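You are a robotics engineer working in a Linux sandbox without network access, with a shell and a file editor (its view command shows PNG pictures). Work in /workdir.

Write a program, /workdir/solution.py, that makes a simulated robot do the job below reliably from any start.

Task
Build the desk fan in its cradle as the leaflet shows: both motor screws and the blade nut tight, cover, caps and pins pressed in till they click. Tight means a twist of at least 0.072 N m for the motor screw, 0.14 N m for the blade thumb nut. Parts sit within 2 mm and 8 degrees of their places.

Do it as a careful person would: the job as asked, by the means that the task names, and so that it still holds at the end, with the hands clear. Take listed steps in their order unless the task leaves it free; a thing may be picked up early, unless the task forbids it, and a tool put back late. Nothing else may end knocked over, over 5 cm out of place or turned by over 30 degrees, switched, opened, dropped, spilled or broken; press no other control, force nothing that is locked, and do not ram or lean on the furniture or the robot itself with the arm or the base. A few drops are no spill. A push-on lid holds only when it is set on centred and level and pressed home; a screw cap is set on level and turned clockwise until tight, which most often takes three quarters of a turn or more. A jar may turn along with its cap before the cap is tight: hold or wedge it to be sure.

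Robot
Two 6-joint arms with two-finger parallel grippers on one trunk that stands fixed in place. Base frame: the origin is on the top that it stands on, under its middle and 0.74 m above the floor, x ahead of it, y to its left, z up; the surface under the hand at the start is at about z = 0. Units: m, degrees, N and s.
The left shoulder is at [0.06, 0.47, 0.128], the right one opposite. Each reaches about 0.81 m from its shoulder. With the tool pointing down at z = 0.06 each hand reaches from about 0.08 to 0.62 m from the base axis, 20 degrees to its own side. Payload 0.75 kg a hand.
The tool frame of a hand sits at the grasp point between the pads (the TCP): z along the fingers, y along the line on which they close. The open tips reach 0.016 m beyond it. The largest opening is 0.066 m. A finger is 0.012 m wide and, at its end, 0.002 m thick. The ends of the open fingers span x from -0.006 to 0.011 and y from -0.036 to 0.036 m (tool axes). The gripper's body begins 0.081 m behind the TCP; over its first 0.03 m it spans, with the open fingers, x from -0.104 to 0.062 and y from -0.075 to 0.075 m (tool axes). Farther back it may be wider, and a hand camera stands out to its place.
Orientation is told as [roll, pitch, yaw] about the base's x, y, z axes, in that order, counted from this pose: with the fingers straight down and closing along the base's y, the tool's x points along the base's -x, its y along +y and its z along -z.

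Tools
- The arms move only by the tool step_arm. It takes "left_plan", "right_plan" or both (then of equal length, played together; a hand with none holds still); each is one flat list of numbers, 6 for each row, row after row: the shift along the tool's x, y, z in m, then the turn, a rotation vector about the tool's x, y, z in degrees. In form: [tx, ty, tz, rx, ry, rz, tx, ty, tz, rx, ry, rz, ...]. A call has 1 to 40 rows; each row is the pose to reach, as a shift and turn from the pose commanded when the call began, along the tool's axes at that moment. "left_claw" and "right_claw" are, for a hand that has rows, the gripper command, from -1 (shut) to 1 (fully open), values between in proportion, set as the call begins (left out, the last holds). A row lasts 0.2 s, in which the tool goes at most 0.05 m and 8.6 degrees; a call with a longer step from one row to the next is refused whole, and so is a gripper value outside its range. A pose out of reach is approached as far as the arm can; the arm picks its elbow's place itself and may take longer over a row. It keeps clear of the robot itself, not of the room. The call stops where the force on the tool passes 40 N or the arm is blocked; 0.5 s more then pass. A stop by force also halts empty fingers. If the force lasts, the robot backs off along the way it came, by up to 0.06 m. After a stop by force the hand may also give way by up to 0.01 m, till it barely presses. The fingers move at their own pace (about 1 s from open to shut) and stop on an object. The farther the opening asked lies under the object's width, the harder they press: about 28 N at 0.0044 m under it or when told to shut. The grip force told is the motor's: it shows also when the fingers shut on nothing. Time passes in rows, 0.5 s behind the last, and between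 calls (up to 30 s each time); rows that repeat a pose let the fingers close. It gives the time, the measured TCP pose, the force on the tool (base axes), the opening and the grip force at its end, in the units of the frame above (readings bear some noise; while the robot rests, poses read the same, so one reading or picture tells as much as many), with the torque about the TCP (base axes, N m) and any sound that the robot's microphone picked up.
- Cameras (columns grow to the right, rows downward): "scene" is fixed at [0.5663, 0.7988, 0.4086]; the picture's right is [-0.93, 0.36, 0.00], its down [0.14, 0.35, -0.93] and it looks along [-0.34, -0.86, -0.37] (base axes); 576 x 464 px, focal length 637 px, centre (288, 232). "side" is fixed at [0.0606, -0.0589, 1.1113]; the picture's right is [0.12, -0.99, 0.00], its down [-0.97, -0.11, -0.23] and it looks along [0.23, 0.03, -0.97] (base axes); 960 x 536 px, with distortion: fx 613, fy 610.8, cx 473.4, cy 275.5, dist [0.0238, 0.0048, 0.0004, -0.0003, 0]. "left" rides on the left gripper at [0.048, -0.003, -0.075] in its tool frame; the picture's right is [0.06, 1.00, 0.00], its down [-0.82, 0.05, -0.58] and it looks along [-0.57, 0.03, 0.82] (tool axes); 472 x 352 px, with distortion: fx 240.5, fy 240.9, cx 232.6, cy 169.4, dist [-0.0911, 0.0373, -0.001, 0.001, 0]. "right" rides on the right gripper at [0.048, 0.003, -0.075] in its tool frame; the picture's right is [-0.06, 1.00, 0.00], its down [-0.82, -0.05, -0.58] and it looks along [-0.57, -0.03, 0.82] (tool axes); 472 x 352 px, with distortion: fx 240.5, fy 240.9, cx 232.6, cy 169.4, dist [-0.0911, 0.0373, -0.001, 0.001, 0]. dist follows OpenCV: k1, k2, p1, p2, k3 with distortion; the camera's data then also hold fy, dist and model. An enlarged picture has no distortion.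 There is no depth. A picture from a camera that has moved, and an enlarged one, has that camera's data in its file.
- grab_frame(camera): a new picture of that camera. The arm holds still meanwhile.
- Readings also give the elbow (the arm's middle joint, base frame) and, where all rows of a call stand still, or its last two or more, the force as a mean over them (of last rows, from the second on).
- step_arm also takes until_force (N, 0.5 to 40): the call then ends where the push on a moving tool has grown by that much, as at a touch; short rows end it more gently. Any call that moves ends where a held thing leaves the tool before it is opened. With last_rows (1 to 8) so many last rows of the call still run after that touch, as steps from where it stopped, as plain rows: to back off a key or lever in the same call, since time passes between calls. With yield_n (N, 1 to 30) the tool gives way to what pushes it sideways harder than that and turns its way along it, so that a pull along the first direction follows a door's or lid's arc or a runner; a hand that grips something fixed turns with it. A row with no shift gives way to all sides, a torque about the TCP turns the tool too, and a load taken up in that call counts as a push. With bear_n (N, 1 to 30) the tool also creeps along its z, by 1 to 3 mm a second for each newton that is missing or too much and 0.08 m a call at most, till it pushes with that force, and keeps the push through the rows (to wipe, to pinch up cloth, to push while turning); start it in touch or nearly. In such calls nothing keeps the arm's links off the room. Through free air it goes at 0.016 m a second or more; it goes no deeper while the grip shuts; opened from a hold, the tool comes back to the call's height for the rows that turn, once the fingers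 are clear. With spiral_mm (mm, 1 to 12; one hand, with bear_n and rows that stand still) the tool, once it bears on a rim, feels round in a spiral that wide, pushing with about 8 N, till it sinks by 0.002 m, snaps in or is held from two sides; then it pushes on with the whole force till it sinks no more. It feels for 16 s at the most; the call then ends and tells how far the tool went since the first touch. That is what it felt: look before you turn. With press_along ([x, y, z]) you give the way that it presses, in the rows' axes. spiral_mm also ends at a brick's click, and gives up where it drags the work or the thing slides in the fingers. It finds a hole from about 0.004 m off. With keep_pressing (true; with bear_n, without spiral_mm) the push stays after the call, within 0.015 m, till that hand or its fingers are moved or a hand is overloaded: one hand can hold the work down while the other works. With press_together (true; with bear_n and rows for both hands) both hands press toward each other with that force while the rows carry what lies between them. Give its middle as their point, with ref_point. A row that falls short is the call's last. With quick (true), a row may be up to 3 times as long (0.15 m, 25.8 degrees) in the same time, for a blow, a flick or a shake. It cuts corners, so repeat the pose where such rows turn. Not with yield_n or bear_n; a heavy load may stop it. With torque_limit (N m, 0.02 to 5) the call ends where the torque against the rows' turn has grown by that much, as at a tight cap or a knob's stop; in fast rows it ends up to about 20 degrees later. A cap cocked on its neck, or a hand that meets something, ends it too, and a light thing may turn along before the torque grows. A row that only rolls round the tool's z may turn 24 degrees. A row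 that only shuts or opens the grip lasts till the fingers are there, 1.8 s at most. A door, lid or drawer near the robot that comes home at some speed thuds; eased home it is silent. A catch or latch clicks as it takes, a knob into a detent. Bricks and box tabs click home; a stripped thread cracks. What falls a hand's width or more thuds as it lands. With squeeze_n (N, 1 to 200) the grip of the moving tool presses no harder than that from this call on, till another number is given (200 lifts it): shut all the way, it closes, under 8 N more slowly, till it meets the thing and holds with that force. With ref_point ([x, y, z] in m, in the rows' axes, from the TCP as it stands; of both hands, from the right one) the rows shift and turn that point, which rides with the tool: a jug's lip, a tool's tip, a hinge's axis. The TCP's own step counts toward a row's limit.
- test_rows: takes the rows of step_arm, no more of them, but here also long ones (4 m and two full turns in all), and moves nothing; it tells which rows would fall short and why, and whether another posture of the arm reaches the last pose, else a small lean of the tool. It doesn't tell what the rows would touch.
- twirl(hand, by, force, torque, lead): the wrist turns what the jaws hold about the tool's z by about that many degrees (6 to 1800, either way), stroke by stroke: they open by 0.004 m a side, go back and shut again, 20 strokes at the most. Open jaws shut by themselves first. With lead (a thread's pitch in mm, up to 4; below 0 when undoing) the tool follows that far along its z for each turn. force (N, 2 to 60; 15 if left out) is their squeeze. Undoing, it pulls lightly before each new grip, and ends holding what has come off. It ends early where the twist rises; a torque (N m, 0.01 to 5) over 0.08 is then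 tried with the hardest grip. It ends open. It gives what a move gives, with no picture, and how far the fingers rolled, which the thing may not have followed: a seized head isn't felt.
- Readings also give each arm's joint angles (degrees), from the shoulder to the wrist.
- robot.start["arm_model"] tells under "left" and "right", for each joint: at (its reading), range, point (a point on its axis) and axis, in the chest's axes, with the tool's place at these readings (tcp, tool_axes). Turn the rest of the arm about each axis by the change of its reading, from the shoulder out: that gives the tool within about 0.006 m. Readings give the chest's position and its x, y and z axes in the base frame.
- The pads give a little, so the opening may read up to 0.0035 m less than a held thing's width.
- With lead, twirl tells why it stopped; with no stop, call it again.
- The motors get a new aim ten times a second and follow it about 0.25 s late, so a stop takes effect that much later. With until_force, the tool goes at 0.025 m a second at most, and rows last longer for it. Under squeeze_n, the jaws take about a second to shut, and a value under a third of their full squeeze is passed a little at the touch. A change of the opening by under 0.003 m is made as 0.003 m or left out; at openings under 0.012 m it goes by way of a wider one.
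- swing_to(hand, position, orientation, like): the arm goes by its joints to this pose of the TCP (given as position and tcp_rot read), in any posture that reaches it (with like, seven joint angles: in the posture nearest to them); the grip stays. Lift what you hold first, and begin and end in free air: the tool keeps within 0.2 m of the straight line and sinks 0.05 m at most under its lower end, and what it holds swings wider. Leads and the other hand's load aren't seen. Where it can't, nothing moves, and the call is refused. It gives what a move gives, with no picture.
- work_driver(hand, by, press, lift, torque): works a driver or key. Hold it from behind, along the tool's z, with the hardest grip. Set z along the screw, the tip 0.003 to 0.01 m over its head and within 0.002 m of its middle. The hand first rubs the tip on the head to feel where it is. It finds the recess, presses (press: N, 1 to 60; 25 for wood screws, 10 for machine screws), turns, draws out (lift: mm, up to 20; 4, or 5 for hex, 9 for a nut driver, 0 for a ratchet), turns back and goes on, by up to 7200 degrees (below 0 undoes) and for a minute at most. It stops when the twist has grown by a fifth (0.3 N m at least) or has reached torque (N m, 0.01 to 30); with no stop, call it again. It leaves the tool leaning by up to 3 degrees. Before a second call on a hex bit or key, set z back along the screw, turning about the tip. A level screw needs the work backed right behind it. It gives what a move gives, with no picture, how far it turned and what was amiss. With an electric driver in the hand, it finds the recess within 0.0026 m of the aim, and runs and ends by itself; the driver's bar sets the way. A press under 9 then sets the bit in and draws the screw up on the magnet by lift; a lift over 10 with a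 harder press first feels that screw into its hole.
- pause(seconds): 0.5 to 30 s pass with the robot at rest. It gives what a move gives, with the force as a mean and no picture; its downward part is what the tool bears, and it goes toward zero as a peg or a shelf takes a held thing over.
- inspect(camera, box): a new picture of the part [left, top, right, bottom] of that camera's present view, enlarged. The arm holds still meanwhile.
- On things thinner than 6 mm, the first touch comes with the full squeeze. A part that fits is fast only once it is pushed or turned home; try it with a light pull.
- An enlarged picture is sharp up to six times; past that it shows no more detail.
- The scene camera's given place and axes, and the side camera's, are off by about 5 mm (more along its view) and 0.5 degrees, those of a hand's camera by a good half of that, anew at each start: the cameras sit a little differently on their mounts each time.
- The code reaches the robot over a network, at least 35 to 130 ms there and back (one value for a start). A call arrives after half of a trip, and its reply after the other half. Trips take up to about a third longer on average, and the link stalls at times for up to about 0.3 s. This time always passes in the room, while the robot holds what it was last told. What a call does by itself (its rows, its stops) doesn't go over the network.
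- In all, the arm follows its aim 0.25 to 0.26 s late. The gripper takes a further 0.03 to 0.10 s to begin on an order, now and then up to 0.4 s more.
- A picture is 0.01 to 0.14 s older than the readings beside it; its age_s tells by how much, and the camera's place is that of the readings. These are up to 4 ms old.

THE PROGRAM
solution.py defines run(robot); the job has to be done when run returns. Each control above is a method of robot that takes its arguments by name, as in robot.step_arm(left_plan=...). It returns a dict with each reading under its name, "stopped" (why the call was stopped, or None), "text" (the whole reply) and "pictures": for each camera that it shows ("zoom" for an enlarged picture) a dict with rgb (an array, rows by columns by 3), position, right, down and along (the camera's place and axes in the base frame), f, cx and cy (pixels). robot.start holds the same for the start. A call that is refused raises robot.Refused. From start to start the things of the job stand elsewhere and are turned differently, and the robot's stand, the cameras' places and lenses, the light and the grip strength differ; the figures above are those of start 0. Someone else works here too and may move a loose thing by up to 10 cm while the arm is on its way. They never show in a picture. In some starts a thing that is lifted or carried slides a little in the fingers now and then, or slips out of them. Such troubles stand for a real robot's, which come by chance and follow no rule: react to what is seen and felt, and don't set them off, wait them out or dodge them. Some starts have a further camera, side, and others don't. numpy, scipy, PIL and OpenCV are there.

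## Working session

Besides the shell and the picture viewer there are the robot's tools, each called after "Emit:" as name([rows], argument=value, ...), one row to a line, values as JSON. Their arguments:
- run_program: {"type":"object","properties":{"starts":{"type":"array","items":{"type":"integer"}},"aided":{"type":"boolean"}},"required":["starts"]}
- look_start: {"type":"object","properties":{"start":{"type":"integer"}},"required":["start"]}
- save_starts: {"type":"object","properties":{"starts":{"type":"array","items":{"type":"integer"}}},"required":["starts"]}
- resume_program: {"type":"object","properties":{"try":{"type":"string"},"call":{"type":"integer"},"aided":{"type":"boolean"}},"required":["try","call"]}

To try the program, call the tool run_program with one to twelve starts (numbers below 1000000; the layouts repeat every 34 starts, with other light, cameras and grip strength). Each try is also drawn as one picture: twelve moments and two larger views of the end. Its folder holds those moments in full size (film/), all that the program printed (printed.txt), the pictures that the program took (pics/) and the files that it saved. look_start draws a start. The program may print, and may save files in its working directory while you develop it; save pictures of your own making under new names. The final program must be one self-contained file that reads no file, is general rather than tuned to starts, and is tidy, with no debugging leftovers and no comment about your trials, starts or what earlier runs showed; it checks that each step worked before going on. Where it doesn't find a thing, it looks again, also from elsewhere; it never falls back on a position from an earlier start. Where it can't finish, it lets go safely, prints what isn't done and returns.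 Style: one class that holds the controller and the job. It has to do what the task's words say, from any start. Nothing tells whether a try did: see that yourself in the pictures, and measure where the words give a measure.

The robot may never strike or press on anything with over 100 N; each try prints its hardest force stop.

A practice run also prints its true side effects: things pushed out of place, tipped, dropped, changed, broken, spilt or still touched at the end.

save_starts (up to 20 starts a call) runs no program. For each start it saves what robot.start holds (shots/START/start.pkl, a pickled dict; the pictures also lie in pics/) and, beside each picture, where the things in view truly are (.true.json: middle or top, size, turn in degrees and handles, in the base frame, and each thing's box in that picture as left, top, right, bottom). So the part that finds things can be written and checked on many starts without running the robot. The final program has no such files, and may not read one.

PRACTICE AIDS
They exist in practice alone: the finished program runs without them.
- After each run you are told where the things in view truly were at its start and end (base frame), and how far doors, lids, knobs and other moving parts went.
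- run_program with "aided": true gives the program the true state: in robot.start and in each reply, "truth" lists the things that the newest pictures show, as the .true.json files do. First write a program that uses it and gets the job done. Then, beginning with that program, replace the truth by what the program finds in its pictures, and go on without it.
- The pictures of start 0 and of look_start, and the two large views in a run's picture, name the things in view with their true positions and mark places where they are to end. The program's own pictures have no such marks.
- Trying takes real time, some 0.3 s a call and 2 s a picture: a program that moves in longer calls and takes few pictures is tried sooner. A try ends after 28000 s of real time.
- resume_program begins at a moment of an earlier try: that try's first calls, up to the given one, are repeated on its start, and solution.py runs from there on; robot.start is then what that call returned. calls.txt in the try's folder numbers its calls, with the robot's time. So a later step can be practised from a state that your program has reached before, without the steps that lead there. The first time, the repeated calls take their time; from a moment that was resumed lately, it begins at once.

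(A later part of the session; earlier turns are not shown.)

```bash
cd /workdir; wc -l src/*.py; ls runs | tail -15; cat solution.py
```

```text
   142 src/00_head.py
    70 src/10_models.py
   164 src/12_parts.py
    54 src/15_tables.py
   314 src/20_robot.py
   192 src/30_vision.py
   108 src/40_look.py
    68 src/42_survey.py
   170 src/44_detect.py
   277 src/50_things.py
   177 src/54_plan.py
   250 src/55_handle.py
   285 src/60_job.py
  2271 total
078_start45
078_start46
078_start47
078_start48
078_start52
078_start54
078_start56
078_start57
079_start34
079_start43
079_start45
079_start52
079_start54
079_start56
079_start57
import sys; sys.path.insert(0,'/workdir/dev'); from run import *; import run as R
@guarded
def run(robot):
    job(robot,limit=10)
```

```bash
cd /workdir; dev/lt 079_start56 "===== speed wheel" 0 60 1; dev/lt 079_start56 "TROUBLE out of" 12 4 1
```

```text
[821 1236s] ===== speed wheel cap
[821 1236s] >> set_aside speed wheel cap 10
[821 1236s] plan_shove 128.9 right 0 [-136.07 -473.29 -6.02] [-146.07 -490.61 -6.02] lean 43
[821 1236s] >> shove speed wheel cap 10
[837 1263s] settle 0.67
[838 1265s] TROUBLE stopped in row 5 (right hand): the force on the tool passed its limit at 52 N (the readings are from after the stop); the commande
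[838 1265s] >> recover
[843 1271s] >> find speed wheel cap 10
[847 1280s] locate speed wheel cap 10 True share 0.92 ex 0.66 n 125 moved [-0.43 -0.36 0.07 -2.43 0.66 -0. ] ERR [0.6 -1.6 -0.6]
[847 1280s] >> set_aside speed wheel cap 10
[847 1280s] plan_shove 141.1 right 0 [-136.5 -474.65 -5.96] [-146.5 -491.97 -5.96] lean 43
[847 1280s] >> shove speed wheel cap 10
[861 1305s] settle 0.42
[862 1306s] TROUBLE stopped in row 5 (right hand): the force on the tool passed its limit at 49 N (the readings are from after the stop); the commande
[862 1306s] >> recover
[867 1313s] >> find speed wheel cap 10
[870 1321s] locate speed wheel cap 10 True share 0.95 ex 0.66 n 124 moved [-0.02 0. -0.67 -1.4 1.29 0. ] ERR [0.7 -1.5 -1.2]
[870 1321s] >> set_aside speed wheel cap 10
[870 1321s] plan_shove 153.2 right 0 [-136.52 -474.68 -6.62] [-146.52 -492. -6.62] lean 43
[870 1321s] >> shove speed wheel cap 10
[885 1347s] settle 0.59
[886 1348s] TROUBLE stopped in row 5 (right hand): the force on the tool passed its limit at 52 N (the readings are from after the stop); the commande
[886 1348s] >> recover
[891 1355s] >> find speed wheel cap 10
[894 1362s] locate speed wheel cap 10 True share 0.91 ex 0.67 n 111 moved [-0.52 0.85 0.26 2.33 -0.34 -0. ] ERR [0.2 -0.9 -1. ]
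[894 1362s] >> set_aside speed wheel cap 10
[894 1362s] plan_shove 141.6 right 0 [-131.03 -463.42 -6.4 ] [-147.03 -491.13 -6.4 ] lean 43
[894 1362s] >> shove speed wheel cap 10
[908 1387s] settle 0.44
[909 1389s] TROUBLE stopped in row 5 (right hand): the force on the tool passed its limit at 50 N (the readings are from after the stop); the commande
[909 1389s] >> recover
[914 1395s] >> find speed wheel cap 10
[917 1402s] locate speed wheel cap 10 True share 0.93 ex 0.65 n 136 moved [-0.82 1.13 -0.23 1.75 -0.03 -0. ] ERR [-0.7 0. -1.2]
[917 1402s] >> set_aside speed wheel cap 10
[917 1402s] plan_shove 153.6 right 0 [-131.86 -462.29 -6.63] [-147.86 -490. -6.63] lean 43
[917 1402s] >> shove speed wheel cap 10
[931 1428s] settle 0.82
[932 1429s] TROUBLE stopped in row 5 (right hand): the force on the tool passed its limit at 54 N (the readings are from after the stop); the commande
[932 1429s] >> recover
[937 1435s] >> find speed wheel cap 10
[941 1444s] locate speed wheel cap 10 True share 0.94 ex 0.60 n 119 moved [0.86 -1.87 -0.4 -2.66 1.6 -0. ] ERR [0.3 -1.5 -1.7]
[941 1444s] >> set_aside speed wheel cap 10
[941 1444s] plan_shove 165.4 right 0 [-137.02 -474.55 -7.06] [-147.02 -491.87 -7.06] lean 43
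[941 1444s] >> shove speed wheel cap 10
[955 1471s] settle 0.65
[956 1472s] TROUBLE stopped in row 5 (right hand): the force on the tool passed its limit at 51 N (the readings are from after the stop); the commande
[956 1472s] Traceback (most recent call last):
 File "/workdir/dev/run.py", line 88, in run
 try: fn(robot)
 File "solution.py", line 4, in run
 job(robot,limit=10)
 File "/workdir/dev/run.py", line 163, in job
 log('=====',name); step()
 File "fan", line 2248, in <lambda>
 "speed wheel cap": lambda: put(the(WHEEL), the(HOUSING), [(38, -72, 61.5)], 10, 5.5, top=13),
 File "fan", line 2102, in put
 self.persist(thing, self.fit_in, thing, *arguments, **options)
 File "fan", line 1982, in persist
 return step(*arguments, **options)
 File "fan", line 2084, in fit_in
 arm, place = self.mount(thing, guide, spots, entry, proud)
[306 495s] >> insert motor screw [26.71 28.8 24.03 -0. -0. -120.41]
[310 516s] check_load motor screw w 0.0078 share 0.93 ex 0.78 n 149 moved [-0.52 -0.23 0.48 -1.58 0.33 0. ] ERR [-0.2 0.1 0.3]
[311 516s] locate motor 5 True share 0.95 ex 0.81 n 266 moved [0.15 -0.03 0.23 0.01 -0.05 0.09] ERR [-0.2 -0.1 0.3]
[313 518s] check_load motor screw w 0.0078 share 0.93 ex 0.77 n 150 moved [-0.53 -0.25 0.38 -1.68 0.21 0. ] ERR [-0.5 -0.2 0.2]
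[314 518s] locate motor 5 True share 0.97 ex 0.80 n 237 moved [0.15 -0.05 -0.04 -0.12 0.02 -0.06] ERR [-0. -0.1 -0. ]
[317 522s] settle 0.40
[319 524s] lower 0.0 off [-0.69 -1.3 0.01 -0.17 0.08 -0.25] xy [-0.78 1.25]
[323 529s] locate motor screw 11 True share 0.89 ex 0.68 n 175 moved [0.3 0.2 -0.01 -0.37 -0.26 -0. ] ERR [0.3 -0.4 0.6]
[324 529s] locate motor 5 True share 0.91 ex 0.75 n 257 moved [-0.31 0.53 0.1 0.03 -0.1 0.27] ERR [0.6 -0.5 0.1]
[324 529s] >> pick motor screw 12 left lean 10 at [133.05 60. 21. ]
[339 548s] locate motor screw 12 True share 0.87 ex 0.70 n 170 moved [0.12 -0.16 0.4 -0.03 0. -0. ] ERR [0.2 -0.2 -0.1]
[341 550s] locate motor screw 12 True share 0.95 ex 0.73 n 195 moved [-0.11 0.18 0.3 0.01 -0.17 -0. ] ERR [-1.2 0. -0.2]
[341 550s] TROUBLE out of the left arm's reach
[341 550s] >> recover
[345 555s] >> find motor screw 12
[348 558s] locate motor screw 12 True share 0.88 ex 0.65 n 181 moved [1.18 -0.35 0.07 -0.42 -4.1 -0.03] ERR [0.7 -0.3 -0.5]
[348 558s] >> pick motor screw 12 left lean 14 at [134.3 59.66 21.07]
```

```bash
cd /workdir; cat src/00_head.py src/15_tables.py src/20_robot.py
```

```text
"""Builds the desk fan in its cradle, in the order of the leaflet.

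The arms' readings are too rough for the fits, so every grasp and every
insertion is steered by the hand cameras: edge models of the parts are fitted
to enlarged pictures, which gives the pose of the target and of the held part
relative to the fingers.

Poses are 4 x 4 matrices in metres. Part drawings are in millimetres.
"""
import contextlib
import itertools
from types import SimpleNamespace

import cv2
import numpy as np
from scipy.spatial.transform import Rotation

MM, DEG = 1e-3, np.pi / 180
UNITS = np.array([MM, MM, MM, DEG, DEG, DEG])
DOWN = np.diag([-1.0, 1.0, -1.0, 1.0])


# ---------------------------------------------------------------- geometry

def shift(x=0.0, y=0.0, z=0.0):
    pose = np.eye(4)
    pose[:3, 3] = x, y, z
    return pose


def turn(x=0.0, y=0.0, z=0.0):
    """The turn by a rotation vector in degrees."""
    return motion(np.radians([0, 0, 0, x, y, z]))


def motion(step):
    """The pose of a shift (m) and a rotation vector (rad)."""
    pose = shift(*step[:3])
    pose[:3, :3] = cv2.Rodrigues(np.array(step[3:], float))[0]
    return pose


def step_of(pose):
    return np.r_[pose[:3, 3], Rotation.from_matrix(pose[:3, :3]).as_rotvec()]


def inverse(pose):
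    back = np.eye(4)
    back[:3, :3] = pose[:3, :3].T
    back[:3, 3] = -pose[:3, :3].T @ pose[:3, 3]
    return back


def apply(pose, points):
    return np.asarray(points) @ pose[:3, :3].T + pose[:3, 3]


def norm(vectors):
    return np.linalg.norm(vectors, axis=-1)


def unit(vectors):
    return vectors / np.maximum(norm(vectors), 1e-12)[..., None]


def heading(pose):
    return np.degrees(np.arctan2(pose[1, 0], pose[0, 0]))


def tilt(pose):
    return np.degrees(np.arccos(np.clip(pose[2, 2], -1, 1)))


def lying(x, y, yaw=0.0, z=0.0):
    return shift(x, y, z) @ turn(z=yaw)


def lie(part, height, lean):
    """The pose of a part with its middle that high (mm) and its axis tilted that far."""
    return shift(z=height * MM) @ turn(y=lean) @ shift(*-part.model.middle)


def belly_down(pose):
    """The pose spun about its z till its x points as far up as it can."""
    return pose @ turn(z=np.degrees(np.arctan2(pose[2, 1], pose[2, 0])))


def raised(pose, height):
    return shift(z=height) @ pose


def blend(start, end, share):
    return start @ motion(step_of(inverse(start) @ end) * share)


def hinge(axis, angles):
    poses = np.tile(np.eye(4), np.shape(angles) + (1, 1))
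    a, b = (axis + 1) % 3, (axis + 2) % 3
    poses[..., a, a] = poses[..., b, b] = np.cos(angles)
    poses[..., b, a], poses[..., a, b] = np.sin(angles), -np.sin(angles)
    return poses


# -------------------------------------------------------------------- arms
# Joint angles are in radians and count the same way round for both arms.

AXES, CRANK = (2, 1, 1, 0, 1, 0), 0.05955
LINKS = (shift(), shift(), shift(CRANK, 0, 0.3) @ turn(y=-90), shift(0.3), shift(), shift())
FLANGE = shift(0.1997) @ turn(y=90)
LOWEST = np.radians([-150, -60, 20, -150, 14, -166])
HIGHEST = np.radians([150, 66, 165, 150, 120, 166])


def chain(base, angles):
    """The frames of the six joints and of the tool, for one or many postures."""
    frames, frame = [], base
    for link, axis, angle in zip(LINKS, AXES, np.moveaxis(np.asarray(angles), -1, 0)):
        frame = frame @ link @ hinge(axis, angle)
        frames.append(frame)
    return np.stack(frames + [frame @ FLANGE], -3)


def jacobian(frames, point):
    axes = frames[np.arange(6), :3, AXES]
    return np.r_[np.cross(axes, point - frames[:6, :3, 3]).T, axes.T]


def posture(base, pose):
    """The joint angles that reach the tool pose, or None."""
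    wrist = inverse(base) @ pose @ inverse(FLANGE)
    (x, y, z), upper = wrist[:3, 3], np.hypot(CRANK, 0.3)
    cosine = (x * x + y * y + z * z - upper ** 2 - 0.09) / (0.6 * upper)
    if abs(cosine) > 1:
        return None
    bend, crank, waist = np.arccos(cosine), np.arctan2(CRANK, 0.3), np.arctan2(y, x)
    lift = np.arctan2(np.hypot(x, y), z) - np.arctan2(0.3 * np.sin(bend), upper + 0.3 * cosine)
    rest = hinge(1, np.pi / 2 - lift - bend) @ hinge(2, -waist) @ wrist
    angles = np.array([waist, lift - crank, bend + crank, np.arctan2(rest[1, 0], -rest[2, 0]),
                       np.arccos(np.clip(rest[0, 0], -1, 1)), np.arctan2(rest[0, 1], rest[0, 2])])
    return angles if (angles > LOWEST).all() and (angles < HIGHEST).all() else None



# A finger as a wedge of half spaces (x, y from the pad outward, z | limit), a little oversize.
FINGER_WEDGE = np.array([[1, 0, 0.39, 0.0158], [-1, 0, 0.39, 0.0100], [0, -1, -0.02, -0.0002],
                         [0, 1, 0.42, 0.0100], [0, 1, 0, 0.028], [1, 0, 0, 0.032], [0, 0, 1, 0.0172],
                         [0, 0, -1, 0.09]])
# The robot as balls (frame, x, y, z, radius in mm); a finger's y counts from its pad.
BODY = np.array([(1, 0, 0, z, 55) for z in (110, 180, 250, 300)] + [(2, 0, 0, 0, 55)]
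                + [(2, x, 0, 0, 40) for x in range(60, 301, 48)] + [(6, 0, 0, z, 42) for z in (-160, -120)]
                + [(6, x, y, -86, 20) for x in (-8, 8) for y in range(-60, 61, 24)]
                + [(6, 51, 0, -74, 19), (6, 35, 0, -100, 22), (6, -55, 0, -135, 32)]
                + [(6, x, y, z, 22) for x, z in ((-98, -113), (-76, -116), (-92, -138)) for y in (-10, 10)], float)
FINGER = np.array([(x, 1 + 0.28 * back, 15 - back, 1 + 0.19 * back) for back in (0, 3, 7, 12, 19, 28, 40, 55)
                   for x in np.linspace(-1.9 - 0.21 * back, 6.9 + 0.12 * back, 3)])
# How far (degrees) friction lets each joint trail its aim.
PLAY = np.radians([0.1, 0.65, 0.3, 0.13, 0.15, 0.13])
STIFFNESS = np.array([80, 265, 227, 10, 37, 10])
FINGER_ENDS, OPEN = np.array([3, 0, 16]) * MM, 66 * MM
# Nearer than this to the axis of its waist, an arm's wrist can't be steered.
WRIST_OUT = 0.085
PARKED = np.radians([-50, -18, 112, 0, 80, 0])
# How far (mm, degrees) an arm's stand, its joint zeros and its camera may be off.
DOUBT = np.r_[np.array([60, 60, 2, 0.5, 0.5, 1.2]) * UNITS, np.radians([0.01, 0.4, 0.4, 3, 2.5, 2.5]),
              np.array([3, 3, 3.5, 0.25, 0.25, 0.25]) * UNITS]

# The bench round the cradle as blocks: x, y, yaw, half length, half width, corner radius, top (mm).
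BENCH = {
    "back wall": [(925, 0, 0, 500, 1500, 0, 2000)],
    "side wall": [(0, -1097, 0, 1500, 500, 0, 2000)],
    "leaflet": [(400, 0, 0, 250 - 25 * i, 270, 0, 45 * (i + 1)) for i in range(6)],
    "spares": [(359, 456, 0, 63, 143, 0, 44)],
    "stand": [(37.5, 423.5, 0, 98, 36, 0, 70), (78, 425, 0, 18, 18, 18, 205)],
    "plate": [(0, 0, 0, 79.5, 111.5, 0, 8)],
    "brackets": [(x * a, y * b, 0, dx, dy, 0, 24.2) for a in (1, -1) for b in (1, -1)
                 for x, y, dx, dy in ((74.2, 87.6, 3.5, 19.2), (59, 103.4, 18.6, 3.5))],
    "rack": [(133, 0, 0, 16, 118, 0, 6)] + [(133, y, 0, 7, 7, 7, 38 if y > 50 else 32) for y in range(-100, 101, 40)],
}
FAN = np.array([(0, 0, 0, 70, 99, 6, 75)], float)
# Round its own base the robot refuses to take a hand into this block.
KEEP_OUT = np.array([(0, 0, 0, 100, 81, 49, 85)], float)
# Where a screw's tip is in each post of the rack.
POSTS = np.array([(133.05, y, 21) for y in range(100, -101, -40)]) * MM
# The cost above which a grasp is taken only if there is no better way.
AWKWARD = 22
RING = np.c_[disc(0.015)[::9], np.zeros(8)]
BENCH_TOP = SimpleNamespace(part=None, pose=shift())
AREA = (-330, 400), (-600, 520)
SPOTS = [(x, y) for i, y in enumerate((0.4, 0.23, 0.07, -0.1, -0.26, -0.4, -0.53))
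         for x in (-0.23, -0.07, 0.11, 0.28)[::(-1) ** i]
         if not (x > 0.2 and abs(y) < 0.15 or x < 0 and y > 0.3 or x < -0.2 and y < -0.3)] + [(-0.18, -0.52)]


class Trouble(Exception):
    """A step didn't work out."""


class FanBuilder:
    def __init__(self, robot):
        self.robot, self.reply = robot, robot.start
        self.random = np.random.default_rng(0)
        self.blocks = {name: np.array(blocks, float) for name, blocks in BENCH.items()}
        self.left, self.right = self.arms = [self.new_arm("left", 1), self.new_arm("right", -1)]
        self.things, self.heard, self.scenes, self.shaft = [], [], {}, None
        self.add_thing(DRIVER, shift(-0.0045, 0.424, 0.006))
        self.note(robot.start)
        self.note_stands()

    def new_arm(self, name, side):
        lens = self.reply["pictures"][name]
        arm = SimpleNamespace(name=name, side=side, stand=shift(0.06, side * 0.47, 0.128), load=None,
                              signs=np.array([-side, 1, 1, -side, 1, -side]), aim=self.told_pose(name),
                              lag=np.array([PLAY, -PLAY]), way=np.zeros(6, int), errors=np.zeros(18), sights=[],
                              size=np.array(lens["rgb"].shape[1::-1]), lens=lens,
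                              parked=PARKED * (side, 1, 1, 1, 1, 1), adrift=False)
        arm.told_mount = inverse(arm.aim) @ self.told_camera(lens)
        arm.base, arm.zeros, arm.mount = self.geometry(arm, arm.errors)
        return arm

    # -------------------------------------------------------------- readings

    def told_pose(self, name):
        pose = shift(*self.reply[name + "_position"])
        pose[:3, :3] = Rotation.from_euler("xyz", self.reply[name + "_tcp_rot"], degrees=True).as_matrix()
        return pose @ DOWN

    @staticmethod
    def told_camera(shot):
        pose = shift(*shot["position"])
        pose[:3, :3] = Rotation.from_matrix(np.c_[shot["right"], shot["down"], shot["along"]]).as_matrix()
        return pose

    @staticmethod
    def geometry(arm, errors):
        """The shoulder's pose in the cradle's frame, the joint zeros and the camera's mount."""
        return shift(-0.293, 0.02) @ arm.stand @ motion(errors[:6]), errors[6:12], arm.told_mount @ motion(errors[12:])

    def told_angles(self, arm, pose):
        """The read joint angles, sharpened by a read tool pose."""
        angles = np.radians(np.delete(self.reply[arm.name + "_joint angles"], 2)) * arm.signs
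        frames = chain(arm.stand, angles)
        miss = np.r_[pose[:3, 3] - frames[6, :3, 3], step_of(pose @ inverse(frames[6]))[3:]]
        weight = np.array([20, 20, 20, 3, 3, 3])
        rows = np.r_[jacobian(frames, pose[:3, 3]) * weight[:, None], np.eye(6)]
        return angles + np.linalg.lstsq(rows, np.r_[miss * weight, np.zeros(6)], rcond=None)[0]

    def note(self, reply):
        self.reply = reply
        self.heard.append(reply.get("heard") or "")
        for arm in self.arms:
            arm.read = self.told_angles(arm, self.told_pose(arm.name))
            arm.width = reply[arm.name + "_width"]
        return reply

    def note_stands(self):
        middle = (self.left.base[:2, 3] + self.right.base[:2, 3]) / 2 / MM
        self.blocks["pole"] = np.array([(middle[0] - 60, middle[1], 0, 58, 58, 58, 40),
                                        (middle[0] - 70, middle[1], 0, 40, 30, 10, 2000)])
        for arm in self.arms:
            x, y = arm.base[:2, 3] / MM
            self.blocks[arm.name + " base"] = np.array([(x, y, 0, 104, 104, 90, 25), (x, y, 0, 72, 72, 72, 160),
                                                        (x - 140, y, 0, 60, 50, 0, 90)])

    @staticmethod
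    def angles(arm):
        return arm.read + arm.zeros

    def tool(self, arm):
        """Where the tool truly is, in the cradle's frame."""
        return chain(arm.base, self.angles(arm))[6]

    def other(self, arm):
        return self.right if arm is self.left else self.left

    # ------------------------------------------------------------ clearances

    def balls(self, arm, angles, width, load):
        """Centres (posture, ball) and radii of the arm's body, then its fingers, then its load."""
        fingers = np.vstack([(FINGER * MM + (0, width / 2, 0, 0)) * (1, side, 1, 1) for side in (1, -1)])
        balls = [BODY[:, 1:] * MM, fingers]
        if load is not None:
            balls.append(np.c_[apply(load.pose, load.part.balls[:, :3]), load.part.balls[:, 3]])
        balls = np.vstack(balls)
        owners = np.r_[BODY[:, 0], np.full(len(balls) - len(BODY), 6)].astype(int)
        frames = chain(arm.base, np.atleast_2d(angles))[:, owners]
        return np.einsum("nbij,bj->nbi", frames[..., :3, :3], balls[:, :3]) + frames[..., :3, 3], balls[:, 3]

    def gaps(self, centres, ignore=(), blocks=None):
        """The distance from each point to the nearest block."""
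        if blocks is None:
            blocks = np.vstack([blocks for name, blocks in self.blocks.items() if name not in ignore])
        x, y, yaw, length, width, corner, top = (blocks * (MM, MM, DEG, MM, MM, MM, MM)).T
        dx, dy = centres[..., :1] - x, centres[..., 1:2] - y
        u = np.abs(dx * np.cos(yaw) + dy * np.sin(yaw)) - length + corner
        v = np.abs(dy * np.cos(yaw) - dx * np.sin(yaw)) - width + corner
        beside = np.hypot(np.maximum(u, 0), np.maximum(v, 0)) + np.minimum(np.maximum(u, v), 0) - corner
        above = centres[..., 2:] - top
        inside = np.minimum(np.maximum(beside, above), 0)
        return (np.hypot(np.maximum(beside, 0), np.maximum(above, 0)) + inside).min(-1)

    def clearance(self, arm, angles, width=None, load=None, touching=None, alone=False):
        """For each posture the least gaps of the arm's body and of its fingers with their load.

        touching: the blocks that fingers and load may touch, as they then may the table.
        """
        width = arm.width if width is None else width
        centres, radii = self.balls(arm, angles, width, load)
        count = len(BODY)
        body = np.minimum(self.gaps(centres[:, :count]), centres[:, :count, 2])
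        tips = self.gaps(centres[:, count:], touching or ())
        gaps = np.c_[body, np.minimum(tips, centres[:, count:, 2]) if touching is None else tips] - radii
        hand, upper = slice(11, None), slice(0, 3)
        own = norm(centres[:, hand, None] - centres[:, None, upper]) - radii[hand, None] - radii[upper]
        gaps[:, hand] = np.minimum(gaps[:, hand], own.min(2))
        if norm(centres[:, count, :2] - arm.base[:2, 3]).min() < 0.25:
            told = self.balls(arm, angles - arm.zeros, width, None)[0][:, hand] - (*arm.base[:2, 3], 0)
            barred = (self.gaps(told, blocks=KEEP_OUT) - radii[hand][:told.shape[1]]).min(1)
            gaps[:, 1] = np.minimum(gaps[:, 1], barred)
        if not alone:
            mate = self.other(arm)
            others, sizes = self.balls(mate, self.angles(mate), mate.width, mate.load)
            near = norm(others[0, :, None] - centres[:, 13]).min(1) < 0.5
            if near.any():
                apart = norm(centres[:, :, None] - others[0, near]) - sizes[near] - radii[:, None]
                gaps = np.minimum(gaps, apart.min(2) - 8 * MM)
        frames = chain(arm.base, np.atleast_2d(angles))
        gaps[:, 0] = ((frames[:, 4, :3, 3] - frames[:, 0, :3, 3]) * frames[:, 0, :3, 0]).sum(1) - WRIST_OUT
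        return gaps[:, :count].min(1), gaps[:, count:].min(1)

    def room(self, arm, angles, **options):
        return np.minimum(*self.clearance(arm, angles, load=arm.load, **options))

    # ---------------------------------------------------------------- moving

    @staticmethod
    def spread_out(arm, corners, stride):
        """Postures along the joint-space path, at most a stride (m, or 3 rad per m) apart."""
        path = [corners[0]]
        for start, end in zip(corners, corners[1:]):
            tools = chain(arm.base, np.linspace(start, end, 9))[:, 6]
            turns = norm(np.diff(tools[:, :3, :3], axis=0).reshape(8, 9)) / np.sqrt(2)
            longest = max(norm(np.diff(tools[:, :3, 3], axis=0)).max(), turns.max() / 3, np.abs(end - start).max() / 32)
            path += list(np.linspace(start, end, int(8 * longest / stride) + 2)[1:])

    def route(self, arm, goal, margin=18 * MM):
        """The corners of a free joint-space path to the goal."""
        start = self.angles(arm)
        ends = self.room(arm, [start, goal])

        def free(corners):
            path = self.spread_out(arm, corners, 0.02)
            away = [np.abs(path - end).max(1) * 0.08 for end in (start, goal)]
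            needed = np.minimum(margin, np.minimum(ends[0] + away[0], ends[1] + away[1]) - 2 * MM)
            return (self.room(arm, path) > needed).all()

        def lifted(angles, height):
            higher = posture(arm.base, raised(chain(arm.base, angles)[6], height))
            return angles - (0, height * 2, 0, 0, 0, 0) if higher is None else higher

        if free([start, goal]):
            return [start, goal]
        hubs = np.array([lifted(end, height) for end in (start, goal) for height in (0.04, 0.1, 0.18)])
        centres = np.vstack([hubs, hubs[[1, 4]].mean(0), start, goal, arm.parked])
        outward, inward, tried = [], [], set()
        for spread in (0.1, 0.15, 0.2, 0.3, 0.4, 0.5, 0.6):
            hubs = hubs[self.room(arm, hubs) > min(margin, ends.min() + 5 * MM)]
            outward += [tuple(hub) for hub in hubs if free([start, hub])]
            inward += [tuple(hub) for hub in hubs if free([hub, goal])]
            ways = [np.array([start, *pair, goal]) for pair in set(itertools.product(outward, inward)) - tried]
            for way in sorted(ways, key=lambda way: norm(np.diff(way, axis=0)).sum())[:40]:
                tried.add((tuple(way[1]), tuple(way[2])))
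                if free(way[1:3]):
                    return way
            hubs = np.clip(self.random.normal(np.tile(centres, (3, 1)), spread), LOWEST, HIGHEST)
        raise Trouble(f"no free way for the {arm.name} arm")

    def step(self, arm, rows, **options):
        try:
            stopped = self.note(self.robot.step_arm(**{arm.name + "_plan": rows}, **options))["stopped"]
        except self.robot.Refused as refusal:
            raise Trouble(f"a move was refused: {refusal}") from refusal
        if stopped:
            self.halt(stopped)

    def halt(self, reason):
        for arm in self.arms:
            arm.aim, arm.adrift = self.told_pose(arm.name), True
        raise Trouble(reason)

    def anchor(self, arm):
        """Makes the robot's aim known again after a stop, by a swing to where the arm is."""
        orientation = Rotation.from_matrix((arm.aim @ DOWN)[:3, :3]).as_euler("xyz", degrees=True)
        with contextlib.suppress(self.robot.Refused):
            reply = self.robot.swing_to(hand=arm.name, position=arm.aim[:3, 3].tolist(), orientation=orientation.tolist(),
                                        like=list(self.reply[arm.name + "_joint angles"]))
            arm.adrift = bool(self.note(reply)["stopped"])

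    def send(self, arm, poses, **options):
        """Commands the poses, given as the robot reads them, one to a row."""
        if arm.adrift:
            self.anchor(arm)
        while poses:
            rows = [step_of(inverse(arm.aim) @ pose) / (1, 1, 1, DEG, DEG, DEG) for pose in poses[:40]]
            rows = list(itertools.takewhile(lambda row: norm(row[3:]) < 165, rows))
            self.step(arm, np.ravel(rows).tolist(), **options)
            arm.aim, poses = poses[len(rows) - 1], poses[len(rows):]

    def aim_at(self, arm, aims, **options):
        """Commands the joint angles, given as the robot reads them."""
        poses = [arm.aim]
        for pose in chain(arm.stand, aims)[:, 6]:
            step = step_of(inverse(poses[-1]) @ pose)
            count = int(max(norm(step[:3]) / 0.049, norm(step[3:]) / (8.5 * DEG))) + 1
            poses += [blend(poses[-1], pose, (i + 1) / count) for i in range(count)]
        self.send(arm, poses[1:], **options)

    def drive(self, arm, path, push=0.0, rest=0, learn=True, **options):
        """Runs through the postures, each joint aimed ahead by what friction holds it back."""
        aims, before = [], self.angles(arm)
        for angles in path:
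            change = angles - before
            arm.way = np.where(np.abs(change) > 0.08 * DEG, change > 0, arm.way).astype(int)
            aims.append(angles - arm.zeros - arm.lag[arm.way, range(6)])
            before = np.where(np.abs(change) > 0.08 * DEG, angles, before)
        aims[-1] = aims[-1] + push
        self.aim_at(arm, aims + aims[-1:] * rest, **options)
        if np.abs(self.angles(arm) - path[-1]).max() > 15 * DEG:
            self.halt(f"the {arm.name} arm didn't follow")
        if learn:
            miss = np.clip(self.angles(arm) - path[-1], -1.2 * DEG, 1.2 * DEG)
            arm.lag[arm.way, range(6)] += 0.55 * miss
            arm.lag[1 - arm.way, range(6)] += 0.25 * miss
            middle, play = arm.lag.mean(0), np.clip((arm.lag[0] - arm.lag[1]) / 2, 0.5 * PLAY, 1.6 * PLAY)
            arm.lag = np.array([middle + play, middle - play])

    def travel(self, arm, pose, rest=1):
        """Takes the tool to the pose through free air."""
        goal = pose if np.ndim(pose) == 1 else posture(arm.base, pose)
        if goal is None:
            raise Trouble(f"out of the {arm.name} arm's reach")
        path = self.spread_out(arm, self.route(arm, goal), 0.04 if arm.load is None else 0.018)
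        ease = [path[-1] + (path[-2] - path[-1]) * 0.25] if len(path) > 2 else []
        self.drive(arm, [*path[1:-1], *ease, goal], rest=rest)

    def line(self, arm, pose, stride):
        start = self.tool(arm)
        step = step_of(inverse(start) @ pose)
        count = int(max(norm(step[:3]), norm(step[3:]) / 4) / stride) + 1
        path = [posture(arm.base, blend(start, pose, (i + 1) / count)) for i in range(count)]
        if path[-1] is None:
            raise Trouble(f"out of the {arm.name} arm's reach")
        return [angles for angles in path if angles is not None]

    def glide(self, arm, pose, stride=0.012, **options):
        """Takes the tool straight to the pose."""
        self.drive(arm, self.line(arm, pose, stride), **options)

    def settle(self, arm, pose, within=0.5, point=FINGER_ENDS, height=1.2, tries=10):
        """Nudges the arm till a point of the tool is that near (mm) to its place, sideways and in height."""
        lag, far = arm.lag.copy(), 0
        for attempt in range(tries + 1):
            miss = (apply(self.tool(arm), point) - apply(pose, point)) / MM
            far = far + 1 if norm(miss) > 6 else 0
            if far > 3 or far and attempt == tries:
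                arm.lag = lag
                raise Trouble(f"something holds the {arm.name} arm back")
            if norm(miss[:2]) < within and abs(miss[2]) < height or attempt == tries:
                return norm(miss[:2])
            self.glide(arm, pose, rest=1)

    def roll(self, arm, angle, stride=23, rest=0, sink=0.0, **options):
        """Turns the last joint alone, clockwise as seen from behind; returns how far it trails (degrees)."""
        shares = np.linspace(0, 1, int(abs(angle) / stride) + 2)[1:].tolist() + [1] * rest
        self.send(arm, [arm.aim @ turn(z=angle * share) @ shift(z=sink * share) for share in shares], **options)
        return np.degrees(self.told_angles(arm, arm.aim)[5] - arm.read[5])

    def set_claw(self, arm, width):
        self.step(arm, [0.0] * 6, **{arm.name + "_claw": float(np.clip(2 * width / OPEN - 1, -1, 1))})

    def park(self, arm):
        if np.abs(self.angles(arm) - arm.parked).max() > 4 * DEG:
            self.travel(arm, arm.parked, rest=0)

    def pushing(self, arm, point, force):
        """The joint offsets that make the arm push down at a point with that force."""
        return -force * jacobian(chain(arm.base, self.angles(arm)), point)[2] / STIFFNESS

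    def relax(self, arm):
        """Aims the arm at where it is, so that it pushes no more."""
        self.drive(arm, [self.angles(arm)], push=arm.lag[arm.way, range(6)] - arm.lag.mean(0), rest=1, learn=False)

    def press(self, arm, goal, point, forces, rest=3):
        """Pushes down with each force in turn, keeping the tool plumb with the goal; yields after each.

        point: where it pushes, in the tool's frame. What it yields is how far (mm) that is above its goal.
        """
        def height():
            return apply(self.tool(arm), point)[2] - apply(goal, point)[2]

        trim = np.zeros(6)
        for force in forces:
            plumb = posture(arm.base, raised(goal, height()))
            if plumb is None:
                raise Trouble(f"out of the {arm.name} arm's reach")
            trim = np.clip(trim + 0.7 * (plumb - self.angles(arm)), -1.5 * DEG, 1.5 * DEG)
            push = self.pushing(arm, apply(goal, point), force)
            friction = arm.lag.mean(0) + np.array([0, -1, -1, 0, 0, 0]) * np.sign(push) * PLAY
            self.aim_at(arm, [plumb - arm.zeros - friction + push + trim] * (1 + rest))
            yield height() / MM
```

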